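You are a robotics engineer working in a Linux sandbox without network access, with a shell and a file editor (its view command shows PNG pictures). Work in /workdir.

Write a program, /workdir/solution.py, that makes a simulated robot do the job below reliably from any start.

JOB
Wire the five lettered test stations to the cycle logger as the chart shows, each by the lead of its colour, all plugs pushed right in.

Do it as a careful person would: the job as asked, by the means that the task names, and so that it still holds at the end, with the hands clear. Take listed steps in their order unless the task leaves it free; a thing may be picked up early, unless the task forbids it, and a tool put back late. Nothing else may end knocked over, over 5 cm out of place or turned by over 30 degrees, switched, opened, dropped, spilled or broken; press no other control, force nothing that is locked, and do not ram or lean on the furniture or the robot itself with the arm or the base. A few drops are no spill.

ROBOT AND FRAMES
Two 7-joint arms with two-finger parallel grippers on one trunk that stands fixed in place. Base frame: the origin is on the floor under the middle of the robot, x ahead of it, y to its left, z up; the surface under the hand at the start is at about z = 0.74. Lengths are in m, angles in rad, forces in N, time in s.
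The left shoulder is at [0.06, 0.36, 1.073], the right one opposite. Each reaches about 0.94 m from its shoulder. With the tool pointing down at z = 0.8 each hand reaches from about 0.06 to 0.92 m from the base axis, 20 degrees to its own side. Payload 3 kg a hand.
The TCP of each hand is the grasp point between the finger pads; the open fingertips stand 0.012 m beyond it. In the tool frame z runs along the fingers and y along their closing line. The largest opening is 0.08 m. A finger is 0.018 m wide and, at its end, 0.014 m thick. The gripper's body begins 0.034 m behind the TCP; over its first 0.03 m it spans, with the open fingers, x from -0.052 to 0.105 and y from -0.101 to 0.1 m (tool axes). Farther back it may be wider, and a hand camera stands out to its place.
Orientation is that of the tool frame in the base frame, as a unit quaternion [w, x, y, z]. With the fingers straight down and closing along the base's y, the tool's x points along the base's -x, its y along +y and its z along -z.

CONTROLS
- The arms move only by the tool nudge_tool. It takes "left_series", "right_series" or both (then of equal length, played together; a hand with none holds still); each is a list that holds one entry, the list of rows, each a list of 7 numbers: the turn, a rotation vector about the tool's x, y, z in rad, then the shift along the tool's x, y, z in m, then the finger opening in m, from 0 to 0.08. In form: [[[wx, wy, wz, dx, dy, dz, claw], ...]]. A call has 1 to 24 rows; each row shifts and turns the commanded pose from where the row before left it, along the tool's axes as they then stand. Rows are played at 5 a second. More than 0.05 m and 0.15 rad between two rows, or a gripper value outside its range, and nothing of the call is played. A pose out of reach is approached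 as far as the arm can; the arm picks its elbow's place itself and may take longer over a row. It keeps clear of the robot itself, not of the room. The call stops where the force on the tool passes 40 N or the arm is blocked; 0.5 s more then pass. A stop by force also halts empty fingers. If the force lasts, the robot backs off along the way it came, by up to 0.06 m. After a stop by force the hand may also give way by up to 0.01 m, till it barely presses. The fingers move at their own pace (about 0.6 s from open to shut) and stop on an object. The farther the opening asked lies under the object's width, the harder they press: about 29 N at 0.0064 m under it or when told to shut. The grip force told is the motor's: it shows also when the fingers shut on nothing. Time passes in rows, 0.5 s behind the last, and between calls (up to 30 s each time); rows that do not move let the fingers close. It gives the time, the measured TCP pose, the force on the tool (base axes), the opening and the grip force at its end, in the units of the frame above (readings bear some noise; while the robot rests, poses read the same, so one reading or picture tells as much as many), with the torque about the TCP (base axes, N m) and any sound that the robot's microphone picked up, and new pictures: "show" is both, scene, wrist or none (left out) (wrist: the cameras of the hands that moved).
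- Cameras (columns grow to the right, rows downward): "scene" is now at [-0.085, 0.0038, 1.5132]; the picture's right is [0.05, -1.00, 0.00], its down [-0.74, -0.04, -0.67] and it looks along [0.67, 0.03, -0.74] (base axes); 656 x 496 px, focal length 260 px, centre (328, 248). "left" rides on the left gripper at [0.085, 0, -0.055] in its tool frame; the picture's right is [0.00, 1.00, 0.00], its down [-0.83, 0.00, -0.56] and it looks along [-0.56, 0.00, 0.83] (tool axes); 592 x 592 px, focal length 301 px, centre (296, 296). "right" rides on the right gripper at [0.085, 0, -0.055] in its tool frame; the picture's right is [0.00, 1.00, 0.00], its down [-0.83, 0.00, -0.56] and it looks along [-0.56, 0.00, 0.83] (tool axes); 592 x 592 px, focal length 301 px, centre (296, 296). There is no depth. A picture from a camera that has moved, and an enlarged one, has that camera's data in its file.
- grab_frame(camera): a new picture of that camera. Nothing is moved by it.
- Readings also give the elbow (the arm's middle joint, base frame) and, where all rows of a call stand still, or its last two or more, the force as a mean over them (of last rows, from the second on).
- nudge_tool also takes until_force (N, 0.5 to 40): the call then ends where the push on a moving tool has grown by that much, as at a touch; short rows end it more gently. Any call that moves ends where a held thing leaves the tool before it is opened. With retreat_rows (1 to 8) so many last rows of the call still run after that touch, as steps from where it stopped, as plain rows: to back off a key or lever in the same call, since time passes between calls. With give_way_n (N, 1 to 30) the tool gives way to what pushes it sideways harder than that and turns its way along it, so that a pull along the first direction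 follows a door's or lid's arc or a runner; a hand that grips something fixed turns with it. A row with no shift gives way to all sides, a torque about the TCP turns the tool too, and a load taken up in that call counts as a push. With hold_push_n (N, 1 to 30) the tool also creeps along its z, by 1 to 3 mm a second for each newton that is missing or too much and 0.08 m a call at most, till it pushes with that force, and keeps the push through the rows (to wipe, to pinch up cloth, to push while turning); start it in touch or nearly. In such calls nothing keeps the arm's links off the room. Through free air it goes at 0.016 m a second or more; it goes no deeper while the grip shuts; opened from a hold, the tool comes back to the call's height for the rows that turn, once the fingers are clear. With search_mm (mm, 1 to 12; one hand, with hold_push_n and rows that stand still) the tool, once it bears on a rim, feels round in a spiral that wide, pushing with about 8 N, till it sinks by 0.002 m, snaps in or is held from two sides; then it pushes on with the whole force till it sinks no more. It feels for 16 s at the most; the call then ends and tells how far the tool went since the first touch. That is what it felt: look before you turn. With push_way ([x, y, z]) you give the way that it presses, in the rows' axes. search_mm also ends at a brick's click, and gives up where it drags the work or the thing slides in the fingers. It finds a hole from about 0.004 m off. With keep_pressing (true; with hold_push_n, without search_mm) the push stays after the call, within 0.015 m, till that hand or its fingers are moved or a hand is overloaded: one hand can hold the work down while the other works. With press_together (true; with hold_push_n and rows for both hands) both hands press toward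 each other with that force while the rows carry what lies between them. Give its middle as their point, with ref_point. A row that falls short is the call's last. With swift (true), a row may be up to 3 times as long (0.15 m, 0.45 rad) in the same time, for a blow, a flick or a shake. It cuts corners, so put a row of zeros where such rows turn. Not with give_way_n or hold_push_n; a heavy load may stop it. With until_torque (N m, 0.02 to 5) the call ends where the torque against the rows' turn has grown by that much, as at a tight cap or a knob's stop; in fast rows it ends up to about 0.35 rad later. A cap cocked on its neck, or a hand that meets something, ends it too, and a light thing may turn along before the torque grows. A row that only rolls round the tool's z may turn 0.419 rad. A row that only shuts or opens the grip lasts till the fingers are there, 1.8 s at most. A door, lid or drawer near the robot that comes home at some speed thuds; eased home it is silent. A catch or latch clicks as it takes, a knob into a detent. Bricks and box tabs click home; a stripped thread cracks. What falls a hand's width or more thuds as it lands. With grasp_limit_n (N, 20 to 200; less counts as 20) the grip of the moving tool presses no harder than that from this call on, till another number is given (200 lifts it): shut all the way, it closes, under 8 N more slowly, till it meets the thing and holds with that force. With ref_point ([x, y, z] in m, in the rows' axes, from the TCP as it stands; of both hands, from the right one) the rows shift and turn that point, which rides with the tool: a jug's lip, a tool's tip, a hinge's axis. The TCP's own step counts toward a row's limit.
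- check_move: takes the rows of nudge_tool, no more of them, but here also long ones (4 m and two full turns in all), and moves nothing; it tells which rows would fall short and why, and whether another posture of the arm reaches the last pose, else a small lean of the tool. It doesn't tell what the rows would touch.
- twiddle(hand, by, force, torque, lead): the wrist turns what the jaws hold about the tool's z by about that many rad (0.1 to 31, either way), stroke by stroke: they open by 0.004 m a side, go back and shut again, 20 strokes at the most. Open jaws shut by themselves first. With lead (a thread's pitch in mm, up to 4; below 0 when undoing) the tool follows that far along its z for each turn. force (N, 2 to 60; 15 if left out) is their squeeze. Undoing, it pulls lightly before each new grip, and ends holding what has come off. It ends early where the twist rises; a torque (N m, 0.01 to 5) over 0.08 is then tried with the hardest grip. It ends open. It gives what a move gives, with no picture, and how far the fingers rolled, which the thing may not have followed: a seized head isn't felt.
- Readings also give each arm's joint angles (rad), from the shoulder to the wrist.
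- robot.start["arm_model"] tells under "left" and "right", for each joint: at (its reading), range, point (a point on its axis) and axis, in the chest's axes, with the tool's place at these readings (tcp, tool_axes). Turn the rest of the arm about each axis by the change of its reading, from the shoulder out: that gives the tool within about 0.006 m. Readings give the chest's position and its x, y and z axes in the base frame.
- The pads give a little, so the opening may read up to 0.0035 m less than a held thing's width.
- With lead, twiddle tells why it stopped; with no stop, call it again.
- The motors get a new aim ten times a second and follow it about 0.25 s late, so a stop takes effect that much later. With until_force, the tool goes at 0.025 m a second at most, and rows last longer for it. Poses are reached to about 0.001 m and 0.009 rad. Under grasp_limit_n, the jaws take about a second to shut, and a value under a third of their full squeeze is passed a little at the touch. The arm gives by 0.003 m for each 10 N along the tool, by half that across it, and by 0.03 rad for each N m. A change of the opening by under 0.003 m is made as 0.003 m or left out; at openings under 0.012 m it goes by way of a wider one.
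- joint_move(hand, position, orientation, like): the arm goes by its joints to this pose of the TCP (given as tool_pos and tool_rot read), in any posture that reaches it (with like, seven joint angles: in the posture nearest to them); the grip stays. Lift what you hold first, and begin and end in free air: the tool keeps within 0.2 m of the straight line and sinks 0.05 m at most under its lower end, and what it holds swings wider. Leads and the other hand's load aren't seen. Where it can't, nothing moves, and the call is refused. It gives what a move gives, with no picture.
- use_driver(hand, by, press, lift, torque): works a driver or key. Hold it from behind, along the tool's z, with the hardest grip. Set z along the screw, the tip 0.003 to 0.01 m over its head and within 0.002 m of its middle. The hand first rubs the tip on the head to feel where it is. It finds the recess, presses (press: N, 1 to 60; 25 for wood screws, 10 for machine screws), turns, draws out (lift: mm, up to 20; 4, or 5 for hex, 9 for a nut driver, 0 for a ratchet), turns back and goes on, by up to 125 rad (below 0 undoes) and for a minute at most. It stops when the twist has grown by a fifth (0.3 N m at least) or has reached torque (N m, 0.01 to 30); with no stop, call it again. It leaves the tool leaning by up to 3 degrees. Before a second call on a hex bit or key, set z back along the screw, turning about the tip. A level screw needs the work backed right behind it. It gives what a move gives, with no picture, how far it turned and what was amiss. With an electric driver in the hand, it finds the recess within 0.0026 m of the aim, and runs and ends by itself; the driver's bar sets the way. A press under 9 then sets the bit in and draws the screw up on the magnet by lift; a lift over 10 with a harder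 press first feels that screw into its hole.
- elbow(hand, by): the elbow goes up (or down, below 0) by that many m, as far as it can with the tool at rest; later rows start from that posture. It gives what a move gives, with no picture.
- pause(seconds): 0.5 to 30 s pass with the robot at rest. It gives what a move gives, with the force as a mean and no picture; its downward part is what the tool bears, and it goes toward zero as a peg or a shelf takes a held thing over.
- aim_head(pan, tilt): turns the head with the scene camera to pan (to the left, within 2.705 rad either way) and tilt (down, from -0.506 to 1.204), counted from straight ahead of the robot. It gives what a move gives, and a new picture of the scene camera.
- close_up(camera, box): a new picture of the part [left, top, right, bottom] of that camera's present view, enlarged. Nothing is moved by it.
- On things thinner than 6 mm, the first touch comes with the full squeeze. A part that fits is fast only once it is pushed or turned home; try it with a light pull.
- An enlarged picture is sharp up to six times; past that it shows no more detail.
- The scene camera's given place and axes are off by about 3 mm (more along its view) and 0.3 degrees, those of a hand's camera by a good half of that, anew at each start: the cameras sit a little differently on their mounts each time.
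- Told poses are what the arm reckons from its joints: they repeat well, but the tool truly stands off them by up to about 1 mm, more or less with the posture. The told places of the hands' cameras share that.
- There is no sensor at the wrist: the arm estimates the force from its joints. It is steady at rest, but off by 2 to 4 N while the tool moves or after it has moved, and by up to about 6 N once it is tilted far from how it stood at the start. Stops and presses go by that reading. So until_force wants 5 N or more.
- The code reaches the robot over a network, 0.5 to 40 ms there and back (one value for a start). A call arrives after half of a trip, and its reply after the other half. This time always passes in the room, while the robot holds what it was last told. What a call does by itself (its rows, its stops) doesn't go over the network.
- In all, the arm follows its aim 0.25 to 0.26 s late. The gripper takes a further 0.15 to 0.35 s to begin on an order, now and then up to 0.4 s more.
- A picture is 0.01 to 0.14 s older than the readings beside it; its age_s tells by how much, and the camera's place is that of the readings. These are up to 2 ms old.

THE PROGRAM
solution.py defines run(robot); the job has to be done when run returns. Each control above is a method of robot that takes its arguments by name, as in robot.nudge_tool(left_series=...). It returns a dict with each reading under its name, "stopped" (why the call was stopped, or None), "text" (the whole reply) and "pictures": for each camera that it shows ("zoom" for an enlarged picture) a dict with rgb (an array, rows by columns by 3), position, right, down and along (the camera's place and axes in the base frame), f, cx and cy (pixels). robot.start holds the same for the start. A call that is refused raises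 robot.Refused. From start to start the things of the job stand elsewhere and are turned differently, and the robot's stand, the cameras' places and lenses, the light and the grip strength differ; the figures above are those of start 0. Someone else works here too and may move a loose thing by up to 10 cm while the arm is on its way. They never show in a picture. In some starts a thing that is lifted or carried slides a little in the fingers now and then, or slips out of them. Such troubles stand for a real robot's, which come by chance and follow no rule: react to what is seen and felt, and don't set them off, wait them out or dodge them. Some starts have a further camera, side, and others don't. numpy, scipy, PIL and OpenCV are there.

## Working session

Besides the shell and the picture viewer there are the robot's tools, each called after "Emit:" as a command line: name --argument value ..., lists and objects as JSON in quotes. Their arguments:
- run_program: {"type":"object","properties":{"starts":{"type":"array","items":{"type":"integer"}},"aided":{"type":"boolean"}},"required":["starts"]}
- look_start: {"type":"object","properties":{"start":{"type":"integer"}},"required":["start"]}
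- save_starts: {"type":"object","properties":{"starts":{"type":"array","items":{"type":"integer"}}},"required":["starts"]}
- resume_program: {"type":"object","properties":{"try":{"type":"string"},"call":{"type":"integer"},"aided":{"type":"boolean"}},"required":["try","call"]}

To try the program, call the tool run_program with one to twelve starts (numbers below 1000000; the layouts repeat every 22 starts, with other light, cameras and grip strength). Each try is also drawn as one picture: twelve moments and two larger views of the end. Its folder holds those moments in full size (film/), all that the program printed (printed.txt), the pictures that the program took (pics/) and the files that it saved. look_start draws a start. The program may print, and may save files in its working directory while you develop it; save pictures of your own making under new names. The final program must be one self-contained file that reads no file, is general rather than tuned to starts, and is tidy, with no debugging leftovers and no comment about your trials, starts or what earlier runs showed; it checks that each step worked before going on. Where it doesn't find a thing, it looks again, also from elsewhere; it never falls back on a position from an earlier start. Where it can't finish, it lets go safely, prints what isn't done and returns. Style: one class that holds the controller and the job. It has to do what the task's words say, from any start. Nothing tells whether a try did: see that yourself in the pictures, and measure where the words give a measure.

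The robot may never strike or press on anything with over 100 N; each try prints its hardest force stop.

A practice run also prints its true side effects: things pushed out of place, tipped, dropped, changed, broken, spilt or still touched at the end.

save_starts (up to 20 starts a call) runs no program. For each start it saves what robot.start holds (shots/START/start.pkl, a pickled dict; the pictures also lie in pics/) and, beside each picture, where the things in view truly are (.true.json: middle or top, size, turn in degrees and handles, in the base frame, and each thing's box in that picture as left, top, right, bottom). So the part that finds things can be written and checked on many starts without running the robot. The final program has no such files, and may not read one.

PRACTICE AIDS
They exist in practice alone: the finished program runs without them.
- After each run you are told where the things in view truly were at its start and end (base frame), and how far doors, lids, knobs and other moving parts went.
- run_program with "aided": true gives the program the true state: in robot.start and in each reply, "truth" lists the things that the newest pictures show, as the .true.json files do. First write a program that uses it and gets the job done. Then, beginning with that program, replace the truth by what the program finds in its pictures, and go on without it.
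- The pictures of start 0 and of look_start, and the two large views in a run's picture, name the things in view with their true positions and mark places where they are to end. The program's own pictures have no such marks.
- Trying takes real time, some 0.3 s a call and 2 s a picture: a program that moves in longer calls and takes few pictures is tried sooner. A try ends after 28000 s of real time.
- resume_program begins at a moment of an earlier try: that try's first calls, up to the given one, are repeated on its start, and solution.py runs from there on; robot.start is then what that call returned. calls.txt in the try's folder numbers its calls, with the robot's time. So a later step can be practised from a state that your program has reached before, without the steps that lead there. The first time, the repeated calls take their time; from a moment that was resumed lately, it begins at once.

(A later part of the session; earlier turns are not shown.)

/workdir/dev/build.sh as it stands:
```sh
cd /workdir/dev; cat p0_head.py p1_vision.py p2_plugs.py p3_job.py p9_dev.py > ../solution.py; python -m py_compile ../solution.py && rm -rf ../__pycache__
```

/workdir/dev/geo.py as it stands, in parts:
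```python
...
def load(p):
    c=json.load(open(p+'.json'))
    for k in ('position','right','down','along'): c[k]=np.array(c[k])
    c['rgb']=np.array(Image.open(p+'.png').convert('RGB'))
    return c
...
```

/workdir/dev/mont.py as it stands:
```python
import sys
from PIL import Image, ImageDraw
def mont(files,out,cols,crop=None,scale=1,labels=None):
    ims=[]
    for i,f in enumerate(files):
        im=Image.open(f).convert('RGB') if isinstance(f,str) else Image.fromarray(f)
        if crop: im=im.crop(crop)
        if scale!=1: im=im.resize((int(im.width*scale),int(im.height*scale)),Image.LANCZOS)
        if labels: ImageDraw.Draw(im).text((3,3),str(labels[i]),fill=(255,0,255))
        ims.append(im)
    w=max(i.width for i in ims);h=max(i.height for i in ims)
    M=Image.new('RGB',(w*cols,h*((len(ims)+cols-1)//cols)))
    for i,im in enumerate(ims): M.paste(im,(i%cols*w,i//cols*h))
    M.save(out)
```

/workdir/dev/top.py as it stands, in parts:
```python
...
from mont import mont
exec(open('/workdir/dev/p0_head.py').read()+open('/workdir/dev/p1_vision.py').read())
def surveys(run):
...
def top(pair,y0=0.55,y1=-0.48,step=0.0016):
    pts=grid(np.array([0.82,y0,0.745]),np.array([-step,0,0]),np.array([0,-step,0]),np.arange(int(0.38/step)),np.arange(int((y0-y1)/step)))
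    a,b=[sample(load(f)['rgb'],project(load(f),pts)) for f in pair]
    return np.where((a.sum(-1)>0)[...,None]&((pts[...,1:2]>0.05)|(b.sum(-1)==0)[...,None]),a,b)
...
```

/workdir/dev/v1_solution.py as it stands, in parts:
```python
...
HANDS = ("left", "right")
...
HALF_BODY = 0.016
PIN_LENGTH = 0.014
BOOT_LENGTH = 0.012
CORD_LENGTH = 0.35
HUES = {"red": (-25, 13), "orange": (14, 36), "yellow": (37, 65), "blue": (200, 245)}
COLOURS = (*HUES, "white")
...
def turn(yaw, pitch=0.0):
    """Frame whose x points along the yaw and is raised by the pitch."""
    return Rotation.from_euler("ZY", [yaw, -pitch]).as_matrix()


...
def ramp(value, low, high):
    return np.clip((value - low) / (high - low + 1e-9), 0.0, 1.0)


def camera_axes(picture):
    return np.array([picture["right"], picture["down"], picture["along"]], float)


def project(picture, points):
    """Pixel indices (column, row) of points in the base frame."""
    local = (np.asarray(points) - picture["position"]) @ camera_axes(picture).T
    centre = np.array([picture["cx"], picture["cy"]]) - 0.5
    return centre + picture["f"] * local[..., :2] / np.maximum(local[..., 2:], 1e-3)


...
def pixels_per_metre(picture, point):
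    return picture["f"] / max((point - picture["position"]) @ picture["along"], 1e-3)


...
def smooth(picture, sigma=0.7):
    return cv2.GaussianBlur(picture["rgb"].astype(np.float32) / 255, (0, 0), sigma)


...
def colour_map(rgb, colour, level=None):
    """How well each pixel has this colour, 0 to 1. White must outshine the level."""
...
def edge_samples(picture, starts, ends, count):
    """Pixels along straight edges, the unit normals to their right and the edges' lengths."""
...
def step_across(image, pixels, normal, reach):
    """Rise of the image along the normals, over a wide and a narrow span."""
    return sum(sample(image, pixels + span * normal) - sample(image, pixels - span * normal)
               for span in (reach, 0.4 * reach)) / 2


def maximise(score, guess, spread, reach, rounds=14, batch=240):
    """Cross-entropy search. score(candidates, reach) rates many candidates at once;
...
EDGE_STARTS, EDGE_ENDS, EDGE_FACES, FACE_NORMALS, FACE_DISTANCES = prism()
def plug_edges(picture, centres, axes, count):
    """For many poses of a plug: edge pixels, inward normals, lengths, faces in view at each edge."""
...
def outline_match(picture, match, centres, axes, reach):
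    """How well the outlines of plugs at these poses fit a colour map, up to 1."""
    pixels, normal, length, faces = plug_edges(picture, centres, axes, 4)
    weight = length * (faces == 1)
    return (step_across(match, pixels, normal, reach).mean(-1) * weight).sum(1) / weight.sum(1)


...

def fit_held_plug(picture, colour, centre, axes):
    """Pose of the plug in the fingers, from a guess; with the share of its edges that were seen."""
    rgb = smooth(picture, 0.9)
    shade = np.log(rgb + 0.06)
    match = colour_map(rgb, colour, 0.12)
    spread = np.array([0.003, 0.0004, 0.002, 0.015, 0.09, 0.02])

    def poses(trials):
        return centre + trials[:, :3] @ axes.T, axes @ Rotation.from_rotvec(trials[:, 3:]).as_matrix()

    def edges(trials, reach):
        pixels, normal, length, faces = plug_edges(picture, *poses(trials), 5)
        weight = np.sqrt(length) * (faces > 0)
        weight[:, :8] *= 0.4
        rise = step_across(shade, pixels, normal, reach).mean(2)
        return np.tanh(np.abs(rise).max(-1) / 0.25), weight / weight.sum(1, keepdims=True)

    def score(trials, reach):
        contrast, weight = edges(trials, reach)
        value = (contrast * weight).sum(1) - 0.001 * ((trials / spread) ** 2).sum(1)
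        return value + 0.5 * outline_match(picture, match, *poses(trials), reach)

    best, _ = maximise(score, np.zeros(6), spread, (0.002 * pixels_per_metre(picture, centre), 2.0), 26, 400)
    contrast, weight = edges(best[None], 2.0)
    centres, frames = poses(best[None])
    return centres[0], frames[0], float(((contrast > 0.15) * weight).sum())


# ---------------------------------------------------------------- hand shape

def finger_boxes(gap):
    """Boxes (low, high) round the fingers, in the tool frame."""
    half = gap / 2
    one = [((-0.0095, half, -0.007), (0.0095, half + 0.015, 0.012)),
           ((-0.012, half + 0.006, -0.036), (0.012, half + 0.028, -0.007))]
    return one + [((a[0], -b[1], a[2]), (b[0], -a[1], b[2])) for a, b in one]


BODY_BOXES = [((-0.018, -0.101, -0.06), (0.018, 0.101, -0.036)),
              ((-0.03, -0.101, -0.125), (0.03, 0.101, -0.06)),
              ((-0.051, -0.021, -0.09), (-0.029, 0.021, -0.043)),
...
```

View /workdir/dev/m1.png

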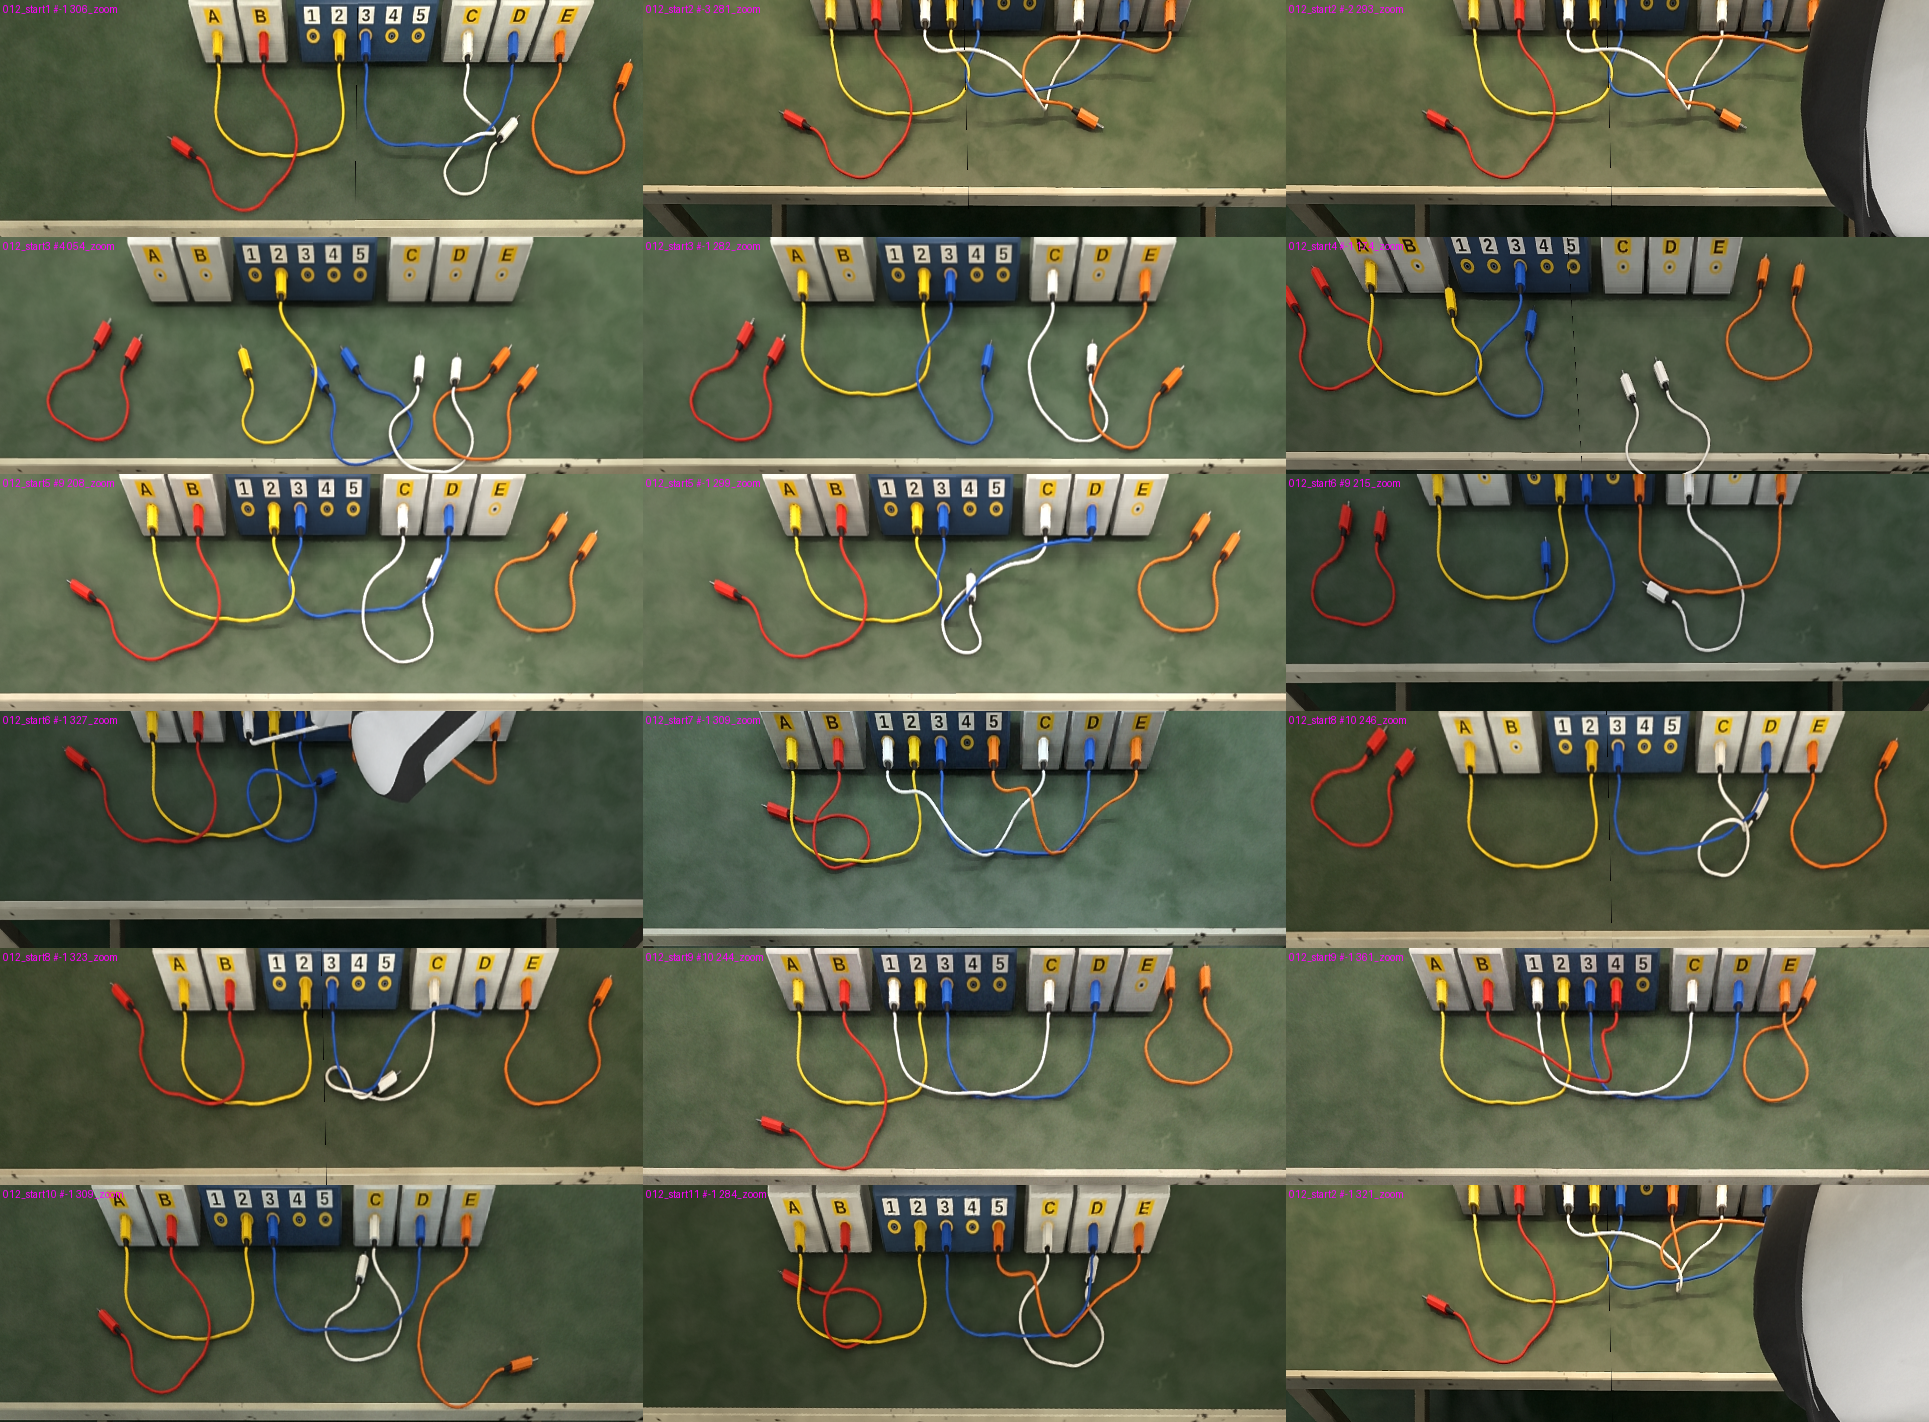

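```bash
cd /workdir/runs; for s in 1 2 3 4 5 6 8 9 10; do echo "== $s"; awk '/survey/{buf="";split($0,a,"=>");buf=$1 a[2]; next} /push/{next} {buf=buf "\n   " $0} /result.*False/{if(n++<2)print buf}' 012_start$s/log.txt | cut -c1-250 | grep -v "snap\|result"; done
```

```text
== 1
[207] ('white(0.614,-0.256,-38|0.83,1.0,1.0)', 2)
   [208]   .. nudge_tool None ['stops so far: 1, the hardest at 40 N']
   [210]   .. nudge_tool None ['stops so far: 1, the hardest at 40 N']
   [211]   .. nudge_tool None ['stops so far: 1, the hardest at 40 N']
   [212]   .. nudge_tool stopped in row 11 (right hand): the force on the tool changed by as much as was asked; the commanded pose now lies on the row's line, as far along as the tool got ['stops so far: 1, the hardest at 40 N', "stopped in row 11 (r
   [212] held None [('right', 0.0281, 0.4, array([ 0.6087, -0.255 ,  0.7606]))]
   [213]   .. nudge_tool None ['stops so far: 1, the hardest at 40 N']
[217] ('white(0.612,-0.260,-39|0.76,1.0,1.0)', 2)
   [218]   .. nudge_tool None ['stops so far: 1, the hardest at 40 N']
   [220]   .. nudge_tool None ['stops so far: 1, the hardest at 40 N']
   [221]   .. nudge_tool None ['stops so far: 1, the hardest at 40 N']
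   [222]   .. nudge_tool stopped in row 11 (right hand): the force on the tool changed by as much as was asked; the commanded pose now lies on the row's line, as far along as the tool got ['stops so far: 1, the hardest at 40 N', "stopped in row 11 (r
   [222] held None [('right', 0.0284, 0.6, array([ 0.6068, -0.2609,  0.7612]))]
   [223]   .. nudge_tool None ['stops so far: 1, the hardest at 40 N']
== 2
[208] ('white(0.662,-0.180,5|0.69,0.9,1.0)', 2)
   [213] held None [('left', 0.0242, 0.0, array([ 0.6574, -0.1805,  0.7586]))]
[245] ('orange(0.629,-0.160,-126|0.71,0.7,1.0)', 6)
   [250] held None [('right', 0.0281, 0.1, array([ 0.6149, -0.1715,  0.7628]))]
== 3
[48] ('blue(0.592,0.039,32|0.64,0.8,1.0)', 4)
   [53]   .. nudge_tool stopped in row 11 (left hand): the force on the tool changed by as much as was asked; the commanded pose now lies on the row's line, as far along as the tool got ["stopped in row 11 (left hand): the force on the tool changed b
   [53] held None [('left', 0.024, 0.1, array([0.587 , 0.0449, 0.7581]))]
[58] ('blue(0.594,0.036,29|0.61,0.8,1.0)', 4)
   [63]   .. nudge_tool stopped in row 11 (left hand): the force on the tool changed by as much as was asked; the commanded pose now lies on the row's line, as far along as the tool got ["stopped in row 11 (left hand): the force on the tool changed b
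   [63] held None [('left', 0.024, 0.1, array([0.5929, 0.0422, 0.7581]))]
== 4
[74] ('yellow(0.690,0.282,20|0.51,0.0,1.0)', 3)
   [76] held None [('left', 0.0282, 0.1, array([0.6866, 0.2803, 0.8645]))]
[81] ('yellow(0.691,0.282,20|0.51,0.0,1.0)', 3)
   [83] held None [('left', 0.0282, 0.0, array([0.6868, 0.2822, 0.8642]))]
== 5
[179] ('white(0.662,-0.143,-19|0.51,0.2,0.6)', 2)
   [180]   .. nudge_tool None ['stops so far: 1, the hardest at 40 N']
   [182]   .. nudge_tool None ['stops so far: 1, the hardest at 40 N']
   [183]   .. nudge_tool None ['stops so far: 1, the hardest at 40 N']
   [184]   .. nudge_tool stopped in row 7 (left hand): the force on the tool changed by as much as was asked; the commanded pose now lies on the row's line, as far along as the tool got ['stops so far: 1, the hardest at 40 N', "stopped in row 7 (left
   [184] held None [('left', 0.032, 0.0, array([ 0.6575, -0.1431,  0.7857]))]
   [185]   .. nudge_tool None ['stops so far: 1, the hardest at 40 N']
[190] ('white(0.664,-0.144,-23|0.72,0.0,1.0)', 2)
   [191]   .. nudge_tool None ['stops so far: 1, the hardest at 40 N']
   [193]   .. nudge_tool None ['stops so far: 1, the hardest at 40 N']
   [194]   .. nudge_tool None ['stops so far: 1, the hardest at 40 N']
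   [195]   .. nudge_tool None ['stops so far: 1, the hardest at 40 N']
   [196]   .. nudge_tool None ['stops so far: 1, the hardest at 40 N']
   [196] held [-3. -0. 11.] [('left', 0.0131, 35.5, array([ 0.6534, -0.1444,  0.7565]))]
   [197]   .. nudge_tool None ['stops so far: 1, the hardest at 40 N']
   [198]   .. nudge_tool stopped in row 13 (left hand): the force on the tool passed its limit at 48 N (the readings are from after the stop); the commanded pose is now the measured one ['stops so far: 2, the hardest at 48 N', 'stopped in row 13 (lef
   [199]   .. nudge_tool None ['stops so far: 2, the hardest at 48 N']
   [200]   .. nudge_tool stopped in row 2 (left hand): the force on the tool changed by as much as was asked; the commanded pose now lies on the row's line, as far along as the tool got ['stops so far: 2, the hardest at 48 N', "stopped in row 2 (left
   [201]   .. nudge_tool None ['heard: thud', 'stops so far: 2, the hardest at 48 N']
   [202]   .. nudge_tool None ['stops so far: 2, the hardest at 48 N']
== 6
[241] ('blue(0.691,0.130,23|0.55,0.7,0.0)', 8)
   [242]   .. nudge_tool None ['stops so far: 1, the hardest at 40 N']
   [244]   .. nudge_tool None ['stops so far: 1, the hardest at 40 N']
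   [245]   .. nudge_tool None ['stops so far: 1, the hardest at 40 N']
   [246]   .. nudge_tool None ['stops so far: 1, the hardest at 40 N']
   [247]   .. nudge_tool None ['stops so far: 1, the hardest at 40 N']
   [247] held [-1.1  0.   7.7] [('right', 0.013, 37.6, array([0.6823, 0.1306, 0.754 ]))]
   [248]   .. nudge_tool None ['stops so far: 1, the hardest at 40 N']
   [249]   .. nudge_tool stopped in row 18 (right hand): the force on the tool passed its limit at 58 N (the readings are from after the stop); the commanded pose is now the measured one ['stops so far: 2, the hardest at 58 N', 'stopped in row 18 (ri
   [250]   .. nudge_tool None ['stops so far: 2, the hardest at 58 N']
   [251]   .. nudge_tool stopped in row 1 (right hand): the force on the tool changed by as much as was asked; the commanded pose now lies on the row's line, as far along as the tool got ['stops so far: 2, the hardest at 58 N', "stopped in row 1 (rig
   [252]   .. nudge_tool None ['stops so far: 2, the hardest at 58 N']
   [253]   .. nudge_tool None ['stops so far: 2, the hardest at 58 N']
[261] ('red(0.743,0.426,53|0.78,1.0,1.0)', 5)
   [262]   .. nudge_tool None ['stops so far: 8, the hardest at 70 N']
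   [263] held None [('left', 0.0319, 0.0, array([0.7387, 0.4236, 0.8636])), ('right', 0.0224, 0.0, array([ 0.6552, -0.0532,  0.8733]))]
   [264]   .. nudge_tool None ['stops so far: 8, the hardest at 70 N']
== 8
[101] ('white(0.665,-0.146,-5|0.73,1.0,1.0)', 7)
   [107] held [-3.2 -0.   8.8] [('right', 0.0129, 38.4, array([ 0.6561, -0.1475,  0.7544]))]
   [112] line rel [ 3.2 -0.  -8.1] rot [ 1.3 -4.4  0. ] 0.73 ring [ 0.7207 -0.1401  0.7822] 1.0
   [113] before [-4.6522 -0.4386  0.5974]
   [114]   .. nudge_tool stopped in row 9 (right hand): the force on the tool changed by as much as was asked; the commanded pose now lies on the row's line, as far along as the tool got ["stopped in row 9 (right hand): the force on the tool changed 
   [114] touch [ 0.2038 -0.162   0.5935] [ 1.9  1.  -1.1]
   [115]   .. nudge_tool stopped in row 4 (right hand): it sank and bears again, or is held from two sides; the commanded pose is now the measured one ['the right tool went since the first touch: [0.005, -0.0001, 0.001]', 'stopped in row 4 (right han
   [115] search [ 5.3299 -0.3372  1.9242] [1.9 0.2 0.8]
[241] ('white(0.668,-0.207,-28|0.59,1.0,1.0)', 2)
   [243] held None [('right', 0.0319, 0.0, array([ 0.6612, -0.2045,  0.8641]))]
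== 9
[211] ('red(0.535,0.342,69|0.78,1.0,1.0)', 5)
   [212]   .. nudge_tool None ['stops so far: 1, the hardest at 40 N']
   [214]   .. nudge_tool None ['stops so far: 1, the hardest at 40 N']
   [215]   .. nudge_tool None ['stops so far: 1, the hardest at 40 N']
   [216]   .. nudge_tool None ['stops so far: 1, the hardest at 40 N']
   [217]   .. nudge_tool None ['stops so far: 1, the hardest at 40 N']
   [217] held [-1.7 -0.   8.5] [('left', 0.013, 44.1, array([0.5309, 0.3399, 0.7545]))]
   [218]   .. nudge_tool None ['stops so far: 1, the hardest at 40 N']
   [219]   .. nudge_tool None ['stops so far: 1, the hardest at 40 N']
   [220]   .. nudge_tool None ['stops so far: 1, the hardest at 40 N']
   [221]   .. nudge_tool None ['stops so far: 1, the hardest at 40 N']
   [222] line rel [ 2.8  0.  -9. ] rot [ 0.6  0.4 -0.2] 0.92 ring [0.7188 0.0257 0.7821] 1.0
   [223]   .. nudge_tool None ['stops so far: 1, the hardest at 40 N']
   [224] line rel [ 3.   0.1 -9.1] rot [ 1.3  0.5 -0.1] 0.92 ring [0.7199 0.0257 0.7821] 1.0
   [225]   .. nudge_tool None ['stops so far: 1, the hardest at 40 N']
   [226] line rel [ 2.7  0.1 -9. ] rot [ 1.3  0.5 -0.2] 0.92 ring [0.7196 0.0259 0.7818] 1.0
   [227]   .. nudge_tool None ['stops so far: 1, the hardest at 40 N']
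   [228] line rel [ 2.8  0.1 -9. ] rot [ 1.2  0.5 -0.1] 0.92 ring [0.7194 0.0259 0.7819] 1.0
   [229]   .. nudge_tool None ['stops so far: 1, the hardest at 40 N']
   [230]   .. nudge_tool stopped in row 1 (left hand): the force on the tool changed by as much as was asked; the commanded pose now lies on the row's line, as far along as the tool got ['stops so far: 1, the hardest at 40 N', "stopped in row 1 (left
   [231]   .. nudge_tool None ['stops so far: 1, the hardest at 40 N']
   [232]   .. nudge_tool None ['stops so far: 1, the hardest at 40 N']
[236] ('red(0.607,0.021,-36|0.85,0.9,1.0)', 5)
   [237]   .. nudge_tool None ['stops so far: 1, the hardest at 40 N']
   [239]   .. nudge_tool None ['stops so far: 1, the hardest at 40 N']
   [240]   .. nudge_tool None ['stops so far: 1, the hardest at 40 N']
   [241]   .. nudge_tool stopped in row 11 (left hand): the force on the tool changed by as much as was asked; the commanded pose now lies on the row's line, as far along as the tool got ['stops so far: 1, the hardest at 40 N', "stopped in row 11 (le
   [241] held None [('left', 0.0239, 0.1, array([0.6011, 0.0273, 0.7589]))]
   [242]   .. nudge_tool None ['stops so far: 1, the hardest at 40 N']
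== 10
[209] ('white(0.685,-0.028,-10|0.73,1.0,1.0)', 2)
   [214]   .. nudge_tool stopped in row 6 (left hand): the force on the tool changed by as much as was asked; the commanded pose now lies on the row's line, as far along as the tool got ["stopped in row 6 (left hand): the force on the tool changed by
   [214] held None [('left', 0.0278, 0.0, array([ 0.6713, -0.0195,  0.7902]))]
[220] ('white(0.685,-0.028,-10|0.74,1.0,1.0)', 2)
   [225]   .. nudge_tool stopped in row 4 (left hand): the force on the tool changed by as much as was asked; the commanded pose now lies on the row's line, as far along as the tool got ["stopped in row 4 (left hand): the force on the tool changed by
   [225] held None [('left', 0.0278, 0.0, array([ 0.6751, -0.0197,  0.7943]))]
```

```bash
cd /workdir/runs; for s in 1 5 6 9; do echo "== $s"; grep -n -m1 -B7 -A3 "hardest" 012_start$s/log.txt | cut -c1-230; done; echo; sed -n '/^\[115\] search/,/result/p' 012_start8/log.txt | cut -c1-200; grep -h "^\[.*held \[" 012_start*/log.txt | sed 's/.*\[(//' | awk -F, '{print $3}' | sort -n | awk '{printf "%d ",$1}' | tr ' ' '\n' | uniq -c | tr '\n' ';'
```

```text
== 1
64-[142] push 10.6 9.4 False
65-[143] push 12.4 8.3 False
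66-[144]   .. nudge_tool None ['heard: snap']
67-[144] push 14.2 9.2 True
68-[145] push 14.2 15.7 True
69-[148] result right orange 9 True
70-[152] survey red(0.537,0.237,-39|0.90,1.0,1.0) red(0.573,0.280,-41|0.89,1.0,1.0) blue(0.668,-0.081,17|0.87,0.9,1.0) white(0.612,-0.254,-25|0.81,1.0,1.0) orange(0.697,-0.448,-15|0.59,0.8,1.0) => ('blue(0.668,-0.081,17|0.87,0.9,1
71:[157]   .. nudge_tool stopped in row 11 (right hand): the force on the tool passed its limit at 40 N (the readings are from after the stop); the commanded pose is now the measured one ['stops so far: 1, the hardest at 40 N', 's
72-[158]   .. nudge_tool None ['stops so far: 1, the hardest at 40 N']
73-[158] held [-5.9  0.   9.2] [('right', 0.0133, 25.8, array([ 0.6578, -0.0858,  0.754 ]))]
74-[159]   .. nudge_tool None ['stops so far: 1, the hardest at 40 N']
== 5
38-[89] push 9.8 18.1 False
39-[90]   .. nudge_tool None ['heard: snap']
40-[90] push 13.2 13.6 True
41-[91] push 14.2 15.7 True
42-[92] push 14.2 24.0 True
43-[95] result left yellow 0 True
44-[99] survey red(0.613,0.383,-12|0.87,0.9,1.0) red(0.625,0.438,-12|0.85,0.9,1.0) white(0.663,-0.144,-23|0.80,0.9,1.0) white(0.680,-0.093,-23|0.78,0.9,1.0) blue(0.666,-0.021,-4|0.74,0.9,1.0) orange(0.703,-0.387,-36|0.60,0.9,1.0) 
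45:[104]   .. nudge_tool stopped in row 11 (right hand): the force on the tool passed its limit at 40 N (the readings are from after the stop); the commanded pose is now the measured one ['stops so far: 1, the hardest at 40 N', 's
46-[105]   .. nudge_tool None ['stops so far: 1, the hardest at 40 N']
47-[105] held [-4.8 -0.   9.3] [('right', 0.0131, 34.3, array([ 0.6697, -0.0925,  0.7544]))]
48-[106]   .. nudge_tool None ['stops so far: 1, the hardest at 40 N']
== 6
10-[36] push 10.1 16.7 False
11-[37]   .. nudge_tool None ['heard: snap']
12-[37] push 13.0 14.4 True
13-[38] push 14.2 16.6 True
14-[39] push 14.2 24.5 True
15-[42] result right orange 9 True
16-[46] survey white(0.612,-0.066,20|0.83,1.0,1.0) white(0.630,-0.120,21|0.82,1.0,1.0) red(0.746,0.454,-10|0.81,1.0,1.0) red(0.736,0.398,-8|0.79,1.0,1.0) blue(0.688,0.137,-13|0.75,1.0,1.0) blue(0.672,0.081,-17|0.75,1.0,1.0) yellow
17:[51]   .. nudge_tool stopped in row 11 (right hand): the force on the tool passed its limit at 40 N (the readings are from after the stop); the commanded pose is now the measured one ['stops so far: 1, the hardest at 40 N', 'st
18-[52]   .. nudge_tool None ['stops so far: 1, the hardest at 40 N']
19-[52] held [-5.7 -0.   9.3] [('right', 0.0134, 37.9, array([ 0.6196, -0.1223,  0.7541]))]
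20-[53]   .. nudge_tool None ['stops so far: 1, the hardest at 40 N']
== 9
53-[121] push 11.8 16.1 False
54-[122]   .. nudge_tool None ['heard: snap']
55-[122] push 13.6 16.0 True
56-[123] push 14.7 19.1 True
57-[124] push 14.7 24.1 True
58-[127] result left yellow 0 True
59-[131] survey red(0.523,0.291,-3|0.88,0.9,1.0) red(0.526,0.347,-3|0.86,0.9,1.0) blue(0.671,-0.015,9|0.80,0.9,1.0) white(0.639,-0.061,-7|0.74,1.0,1.0) orange(0.768,-0.346,-2|0.60,1.0,1.0) orange(0.766,-0.292,-18|0.57,0.7,0.1) => 
60:[136]   .. nudge_tool stopped in row 11 (right hand): the force on the tool passed its limit at 40 N (the readings are from after the stop); the commanded pose is now the measured one ['stops so far: 1, the hardest at 40 N', 's
61-[137]   .. nudge_tool None ['stops so far: 1, the hardest at 40 N']
62-[137] held [-4.4 -0.   9.3] [('right', 0.0129, 43.7, array([ 0.6631, -0.0136,  0.7545]))]
63-[138]   .. nudge_tool None ['stops so far: 1, the hardest at 40 N']

[115] search [ 5.3299 -0.3372  1.9242] [1.9 0.2 0.8]
[116] push 5.3 3.8 False
[117] push 6.6 5.2 False
[118] push 6.6 9.5 False
[119] push 7.4 14.1 False
[120] push 7.9 21.4 False
[121] push 7.9 25.4 False
[122] push 7.8 31.1 False
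[127] result right white 7 False
      2 25;      6 26;      4 27;      7 28;      4 32;      5 33;      4 34;      4 35;      5 36;     14 37;      7 38;      4 41;      7 42;      4 43;      8 44;
```

```bash
cd /workdir/runs; python - <<'E'
import re,numpy as np
for s in range(1,12):
    L=open(f'012_start{s}/log.txt').read().split('\n');out=[];pk=0;cur=[]
    for l in L:
        m=re.match(r'\[\d+\] push (\S+) (\S+) (\S+)',l)
        if m: cur.append((float(m[1]),float(m[2]),m[3]=='True'))
        if 'result' in l and cur:
            pre=[c[1] for c in cur if not c[2]]
            out.append(f"{max(pre) if pre else -1:.0f}/{cur[-1][1]:.0f}@{cur[-1][0]:.1f}{'' if cur[-1][2] else '!'}");cur=[]
    g=re.findall(r"held \[.*?', 0\.01\d+, ([\d.]+)",'\n'.join(L))
    print(s,'grip',g[0],' '.join(out),'searches',sum('] search' in l for l in L))
E
```

```text
1 grip 25.7 12/19@13.4 20/21@14.2 18/24@13.9 16/23@14.0 9/16@14.2 12/21@15.2 15/23@14.6 searches 0
2 grip 28.1 9/21@16.3 14/20@14.4 10/19@14.6 9/16@13.8 14/19@13.6 15/21@13.7 16/23@14.2 18/23@13.8 10/16@13.3 16/17@14.8 searches 0
3 grip 41.9 16/22@14.7 12/17@13.9 16/24@14.0 11/22@14.0 17/21@14.5 15/20@14.5 searches 0
4 grip 26.7 14/22@14.3 11/16@14.3 searches 0
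5 grip 35.1 9/17@14.1 15/18@15.0 18/24@14.2 16/22@12.1 10/19@15.2 9/16@14.3 searches 1
6 grip 37.7 17/24@14.2 19/23@13.6 13/22@14.5 21/28@15.0 16/21@14.3 20/23@13.9 19/25@12.9 13/22@14.2 searches 2
7 grip 33.6 16/22@14.0 20/22@13.0 20/22@14.9 11/16@14.2 13/20@13.7 14/18@14.3 16/25@15.5 20/21@14.3 28/31@15.7 searches 0
8 grip 37.6 19/20@14.3 11/19@13.8 7/20@14.3 31/31@7.8! 18/26@13.7 13/16@14.3 8/20@14.4 12/16@14.4 searches 1
9 grip 44.2 16/20@13.0 17/24@13.4 18/22@13.8 16/24@14.7 11/17@14.7 12/16@13.9 19/24@14.6 10/21@14.0 9/19@14.4 searches 0
10 grip 43.4 12/16@14.9 17/24@13.9 12/19@13.7 10/22@13.7 13/19@13.9 16/22@14.0 12/18@14.2 searches 0
11 grip 36.7 11/20@14.5 14/20@14.3 7/15@13.0 21/22@13.8 15/21@13.0 11/16@13.7 18/20@14.1 19/24@13.9 searches 1
```

```bash
cd /workdir/dev; python - <<'E'
import re,glob
from mont import mont
R=[]
for f in glob.glob('../runs/012_start*/log.txt'):
    for l in open(f):
        m=re.match(r'\[(\d+)\] line rel \[(.*?)\] rot \[(.*?)\] (\S+) ring \[(.*?)\] (\S+)',l)
        if m:
            rot=[float(v) for v in m[3].split()]
            R.append((float(m[4])-0.05*abs(rot[1]),f[:-7]+f'line_{int(m[1]):03d}.jpg',f.split('/')[2][4:]+' '+l.strip()[:75]))
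R.sort();print(len(R))
for r in R[:15]: print(r[2])
mont([r[1] for r in R[:15]],'m1.png',5,None,0.64,[r[2][:14] for r in R[:15]])
E
```

```text
108
start6 [57] line rel [12.6  0.3 -8.8] rot [ 3.3 -9.3  0.3] 0.92 ring [ 0.7703 -0.0
start8 [112] line rel [ 3.2 -0.  -8.1] rot [ 1.3 -4.4  0. ] 0.73 ring [ 0.7207 -0.
start5 [137] line rel [ 6.  -0.1 -6.6] rot [-0.   7.9 -0. ] 1.0 ring [ 0.7199 -0.1
start5 [110] line rel [ 4.7  0.1 -7.8] rot [ 1.4 -6.4  1.2] 0.96 ring [ 0.7206 -0.
start9 [277] line rel [-0.5  0.1 -5.3] rot [0.2 4.7 0.5] 0.89 ring [0.7199 0.0258 
start7 [252] line rel [ 3.7  0.  -7.6] rot [-0.1 -3.6  0.1] 0.92 ring [0.7199 0.22
start9 [194] line rel [ 4.3 -0.1 -7.1] rot [-1.5 -2.2 -0.4] 0.92 ring [0.7197 0.14
start6 [61] line rel [ 6.6 -0.4 -6.5] rot [-0.5  1.  -1.4] 0.88 ring [ 0.7701 -0.0
start5 [56] line rel [ 2.   0.1 -6.4] rot [-2.7  0.1 -0.7] 0.85 ring [0.7195 0.064
start7 [254] line rel [ 3.8  0.  -7.8] rot [ 0.1 -1.4  0.1] 0.92 ring [0.7198 0.22
start2 [86] line rel [ 7.6 -0.  -6.2] rot [-0.5  2.8 -0.9] 1.0 ring [0.7699 0.0555
start6 [59] line rel [ 7.7  0.1 -6.8] rot [0.7 1.1 0.1] 0.92 ring [ 0.7699 -0.0899
start11 [231] line rel [ 7.2 -0.  -6.9] rot [ 0.   1.  -0.1] 0.92 ring [0.72   0.21
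start10 [141] line rel [ 5.3  0.  -7.1] rot [-0.7  0.9  0.1] 0.92 ring [0.7208 0.27
start2 [139] line rel [ 4.6  0.1 -6.9] rot [0.2 0.3 0.2] 0.89 ring [ 0.7703 -0.138
```

View /workdir/dev/m1.png

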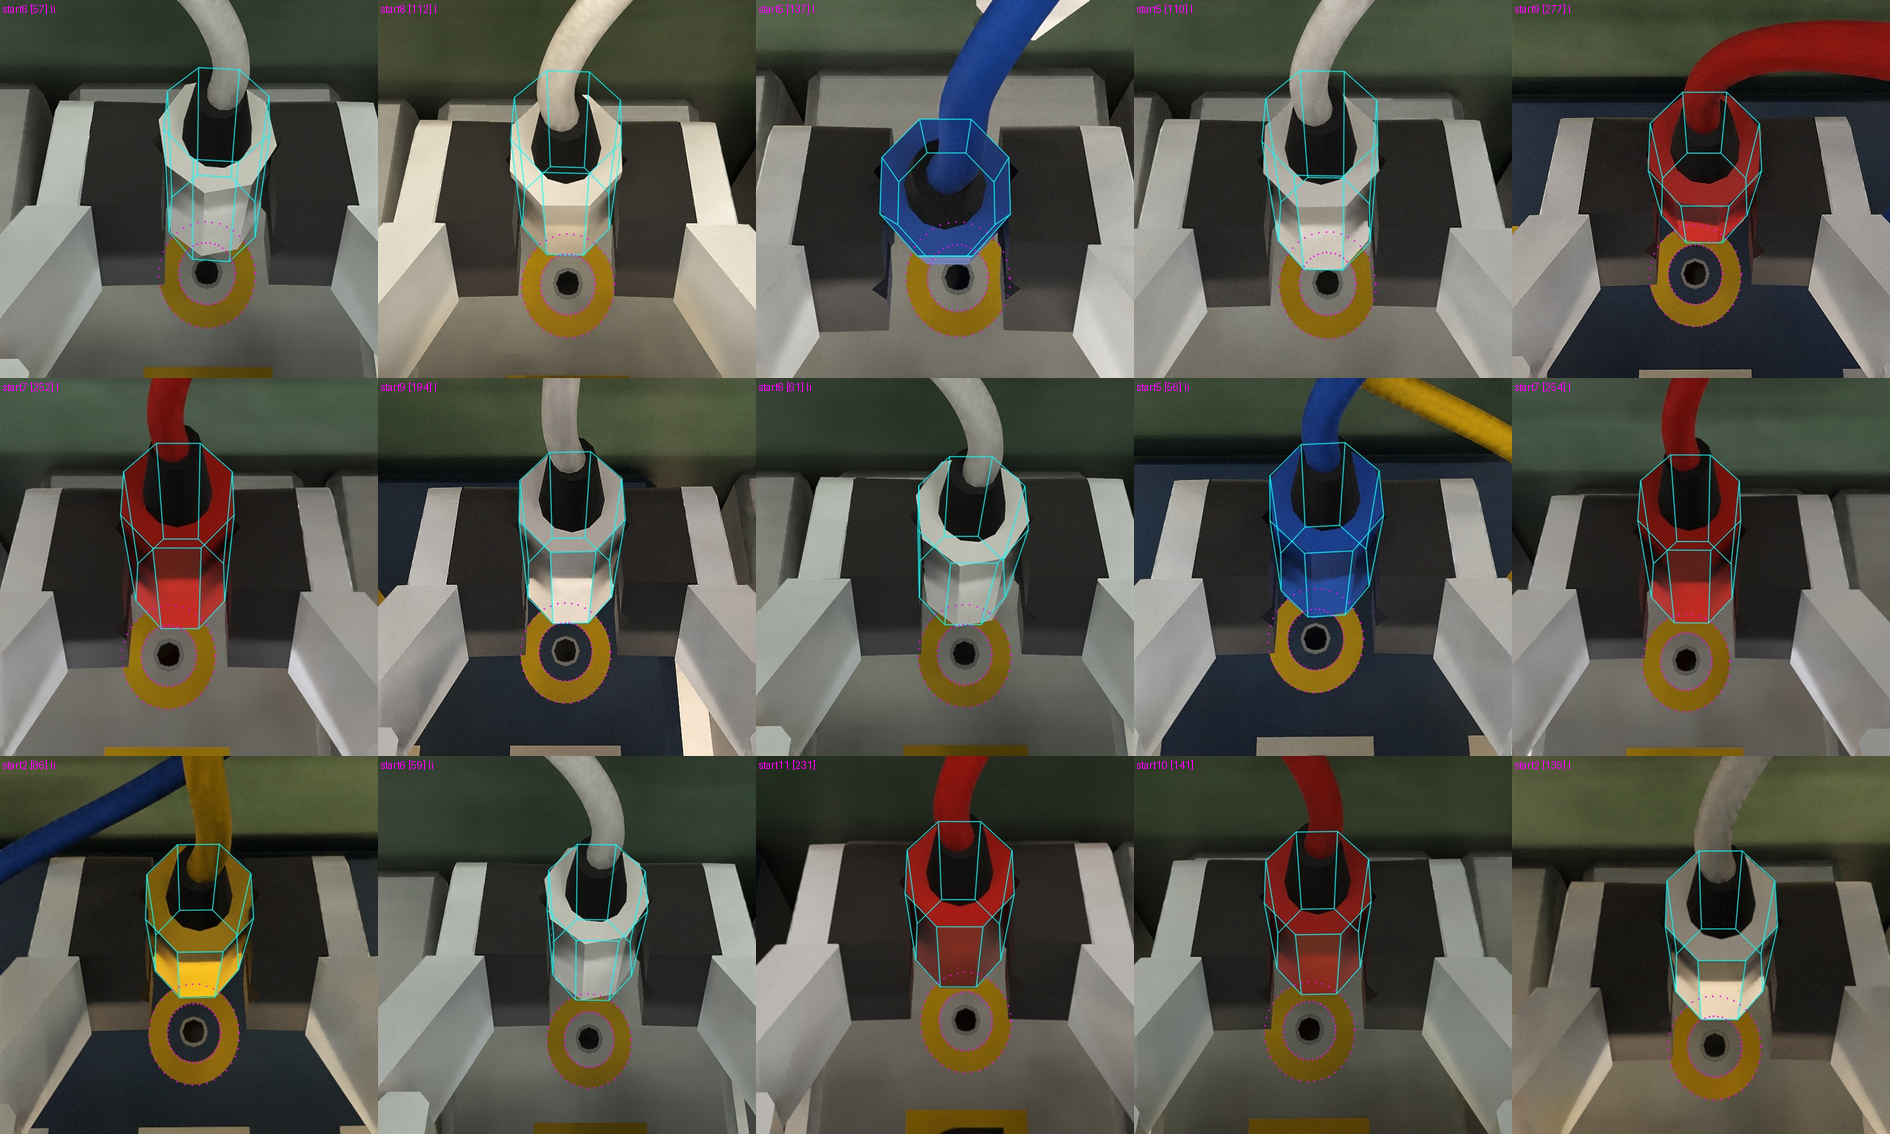

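```bash
cd /workdir/dev
grep -h "stopped in" ../runs/012_start*/log.txt | sed 's/.*hand): //' | cut -c1-70 | sort | uniq -c
cat > heldset.py <<'E'
import re,glob,pickle,sys
from geo import load,json
exec(open('p0_head.py').read()+open('p1_vision.py').read())
M=np.array([[0,1,0],[-0.827,0,-0.5622],[-0.5622,0,0.827]]);mount=np.array([0.085,0,-0.055])
D=[]
for run in sorted(sum([glob.glob(f'../runs/{r}_start*') for r in sys.argv[1:]],[])):
    L=open(run+'/log.txt').read().split('\n')
    off={h:np.array([float(v) for v in re.search(f"'{h}': array\\(\\[(.*?)\\]",' '.join(l for l in L if '] job' in l))[1].split(',')]) for h in HANDS}
    pics=[f[:-5] for f in sorted(glob.glob(run+'/pics/*_zoom.json')) if json.load(open(f))['position'][2]<0.845]
    cur=[];k=0
    for l in L:
        if '] held [' in l: held=np.array([float(v) for v in re.search(r'held \[(.*?)\]',l)[1].split()])/1000
        if '] line' in l: cur.append((pics[k],held));k+=1
        if '] result' in l:
            h,col=l.split()[2:4]
            for f,hd in cur:
                c=load(f);R=Rotation.from_matrix(camera_axes(c).T@M).as_matrix();tcp=c['position']-R@mount;c['position']=c['position']+R@off[h];c['tool']=(tcp,R)
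                D.append((f[8:],col,c,tcp+R@hd))
            cur=[]
print(len(D));pickle.dump(D,open('/tmp/held.pkl','wb'))
E
python heldset.py 011 012
python - <<'E'
s=open('p2_plugs.py').read()
a=s.index('def fit_held_plug')
s=s[:a]+'''def fit_held_plug(picture, colour, centre, axes):
    """Pose of the plug in the fingers, from a guess; with the share of its edges that were seen."""
    rgb = smooth(picture, 0.9)
    shade = np.log(rgb + 0.06)
    light, match = shade.max(-1), colour_map(rgb, colour, 0.12)
    arc = np.linspace(-1.9, 1.9, 9)
    collar = np.stack([np.full(9, -HALF_BODY), BOOT_RADIUS * np.sin(arc), BOOT_RADIUS * np.cos(arc)], -1)
    spread = np.array([0.003, 0.0004, 0.0015, 0.2, 0.06, 0.015])

    def poses(trials):
        """Shift, then roll, pitch and yaw; also the frames without their roll."""
        upright = axes @ Rotation.from_euler("YZ", trials[:, 4:]).as_matrix()
        return centre + trials[:, :3] @ axes.T, upright @ Rotation.from_euler("X", trials[:, 3]).as_matrix(), upright

    def cues(trials, reach):
        centres, frames, upright = poses(trials)
        pixels, normal, length, faces = plug_edges(picture, centres, frames, 5)
        weight = np.sqrt(length) * (faces > 0)
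        weight[:, :8] *= 0.4
        edges = np.tanh(np.abs(step_across(shade, pixels, normal, reach).mean(2)).max(-1) / 0.25)
        rim = centres[:, None] + collar @ upright.transpose(0, 2, 1)
        pixels, normal, _ = edge_samples(picture, rim[:, 1:], rim[:, :-1], 2)
        boot = np.tanh(np.abs(step_across(light, pixels, normal, reach + 2).mean((1, 2))))
        return edges, weight / weight.sum(1, keepdims=True), boot

    def score(trials, reach):
        edges, weight, boot = cues(trials, reach)
        outline = outline_match(picture, match, *poses(trials)[:2], reach)
        return (edges * weight).sum(1) + 0.5 * boot + 0.4 * outline - 0.001 * ((trials / spread) ** 2).sum(1)

    scale = pixels_per_metre(picture, centre)
    rough, _ = maximise(score, np.zeros(6), spread * [1.5, 1, 1.5, 1, 1.5, 1], (0.003 * scale, 0.0007 * scale), 8, 900)
    fits = [maximise(score, np.array([*rough[:3], roll, *rough[4:]]), spread * [0.6, 0.5, 0.4, 0.4, 0.6, 1],
                     (0.0007 * scale, 2.0), 16, 300) for roll in (0.0, 0.26, -0.26)]
    best = max(fits, key=lambda fit: fit[1])[0][None]
    edges, weight, boot = cues(best, 2.0)
    centres, frames, upright = poses(best)
    global ROLLED; ROLLED = frames[0], boot[0], max(f[1] for f in fits)
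    return centres[0], upright[0], float(((edges > 0.15) * weight).sum() * ramp(boot[0], 0.1, 0.3))
'''
open('p2_plugs.py','w').write(s)
s=open('p0_head.py').read()
s=s.replace("BOOT_LENGTH = 0.012\n","BOOT_LENGTH = 0.012\nBOOT_RADIUS = 0.0047\n")
open('p0_head.py','w').write(s)
E
cat > t_held.py <<'E'
import pickle,time
from mont import mont
exec(open('p0_head.py').read()+open('p1_vision.py').read()+open('p2_plugs.py').read())
np.set_printoptions(precision=1,suppress=True,linewidth=160)
D=pickle.load(open('/tmp/held.pkl','rb'));R=[];t0=time.time()
rng=np.random.default_rng(1)
for f,col,c,g in D:
    ce,ax,seen=fit_held_plug(c,col,g,np.eye(3));fr,boot,sc=ROLLED
    ce2,ax2,seen2=fit_held_plug(c,col,g+rng.uniform(-1,1,3)*[.006,0,.002],turn(0,rng.uniform(-.12,.12)))
    d=(ce+ax[:,0]*.03-ce2-ax2[:,0]*.03)*1000
    im=c['rgb'].copy()
    for a,b in zip(EDGE_STARTS,EDGE_ENDS):
        p=project(c,ce+np.array([a,b])@fr.T);cv2.line(im,tuple((p[0]*16).astype(int)),tuple((p[1]*16).astype(int)),(0,255,255),1,cv2.LINE_AA,4)
    rot=np.degrees(Rotation.from_matrix(fr).as_rotvec())
    R.append((sc-0.3*np.linalg.norm(d[1:])-0.03*abs(rot[1]),f"{f[4:11]} {f[-8:-5]} {col} seen {seen:.2f} {seen2:.2f} boot {boot:.2f} sc {sc:.2f} rot {rot} shift {(ce-g)*1000} tipdiff {d}",im[50:480,110:480],np.abs(d),seen,abs(rot[1])))
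print((time.time()-t0)/2/len(D),'s each; tipdiff pct',np.percentile([r[3] for r in R],[50,90,100],axis=0).round(2).tolist(),'seen',np.percentile([r[4] for r in R],[0,10,50]).tolist(),'pitch',np.percentile([r[5] for r in R],[50,90,100]))
R.sort(key=lambda r:r[0])
for r in R[:10]: print(r[1])
mont([r[2] for r in R[:10]],'m1.png',5,None,0.9,[r[1][:12] for r in R[:10]])
E
python t_held.py
```

```text
      4 it sank and bears again, or is held from two sides; the commanded pose
     47 the force on the tool changed by as much as was asked; the commanded p
      4 the force on the tool passed its limit at 40 N (the readings are from 
      5 the force on the tool passed its limit at 48 N (the readings are from 
      1 the force on the tool passed its limit at 49 N (the readings are from 
      3 the force on the tool passed its limit at 50 N (the readings are from 
      1 the force on the tool passed its limit at 51 N (the readings are from 
      1 the force on the tool passed its limit at 52 N (the readings are from 
      1 the force on the tool passed its limit at 56 N (the readings are from 
      1 the force on the tool passed its limit at 58 N (the readings are from 
      1 the force on the tool passed its limit at 65 N (the readings are from 
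      1 the force on the tool passed its limit at 69 N (the readings are from 
      1 the force on the tool passed its limit at 70 N (the readings are from 
      1 the held thing left the tool; the commanded pose is now the measured o
120
0.6701553712288538 s each; tipdiff pct [[0.03, 0.01, 0.01], [0.09, 0.03, 0.02], [1.5, 0.34, 0.23]] seen [0.883541926093127, 0.9225132850681931, 0.9228985809271457] pitch [0.2 0.7 7.8]
start5/ 162 blue seen 1.00 1.00 boot 0.48 sc 1.32 rot [-0.2  7.8 -0.1] shift [-1.2  0.2  1. ] tipdiff [ 0.  -0.3 -0. ]
start8/ 168 white seen 1.00 0.97 boot 0.71 sc 1.17 rot [-1.5 -0.1 -0.3] shift [-1.  -0.1 -0.3] tipdiff [-1.5  0.3 -0.2]
start11 207 blue seen 0.92 0.92 boot 0.59 sc 1.11 rot [-1.4  0.5 -0.3] shift [-3.   0.   0.5] tipdiff [ 0. -0. -0.]
start11 178 white seen 0.92 0.92 boot 0.66 sc 1.12 rot [ 2.  -0.2 -0.2] shift [-1.5  0.1  0.7] tipdiff [ 0. -0.  0.]
start7/ 289 red seen 0.92 0.92 boot 0.63 sc 1.24 rot [-0.3 -3.8  0.1] shift [-1.   0.1  0.2] tipdiff [ 0. -0. -0.]
start8/ 134 white seen 1.00 1.00 boot 0.68 sc 1.21 rot [0.4 2.2 0.4] shift [-1.6  0.   0.3] tipdiff [ 0.   0.1 -0. ]
start5/ 131 white seen 0.89 0.89 boot 0.77 sc 1.15 rot [ 5.3 -0.8  0.2] shift [-0.8  0.1  0.6] tipdiff [-0.  0.  0.]
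start7/ 291 red seen 0.92 0.92 boot 0.64 sc 1.22 rot [-0.4 -1.9  0.2] shift [-0.6  0.   0.2] tipdiff [ 0. -0. -0.]
start11 144 orange seen 0.92 0.92 boot 0.65 sc 1.20 rot [ 0.3 -0.4 -1. ] shift [-2.9  0.   0.7] tipdiff [ 0. -0. -0.]
start11 146 orange seen 0.92 0.92 boot 0.63 sc 1.21 rot [-0.5 -0.4 -1.1] shift [-2.4  0.   0.6] tipdiff [ 0.  0. -0.]
```

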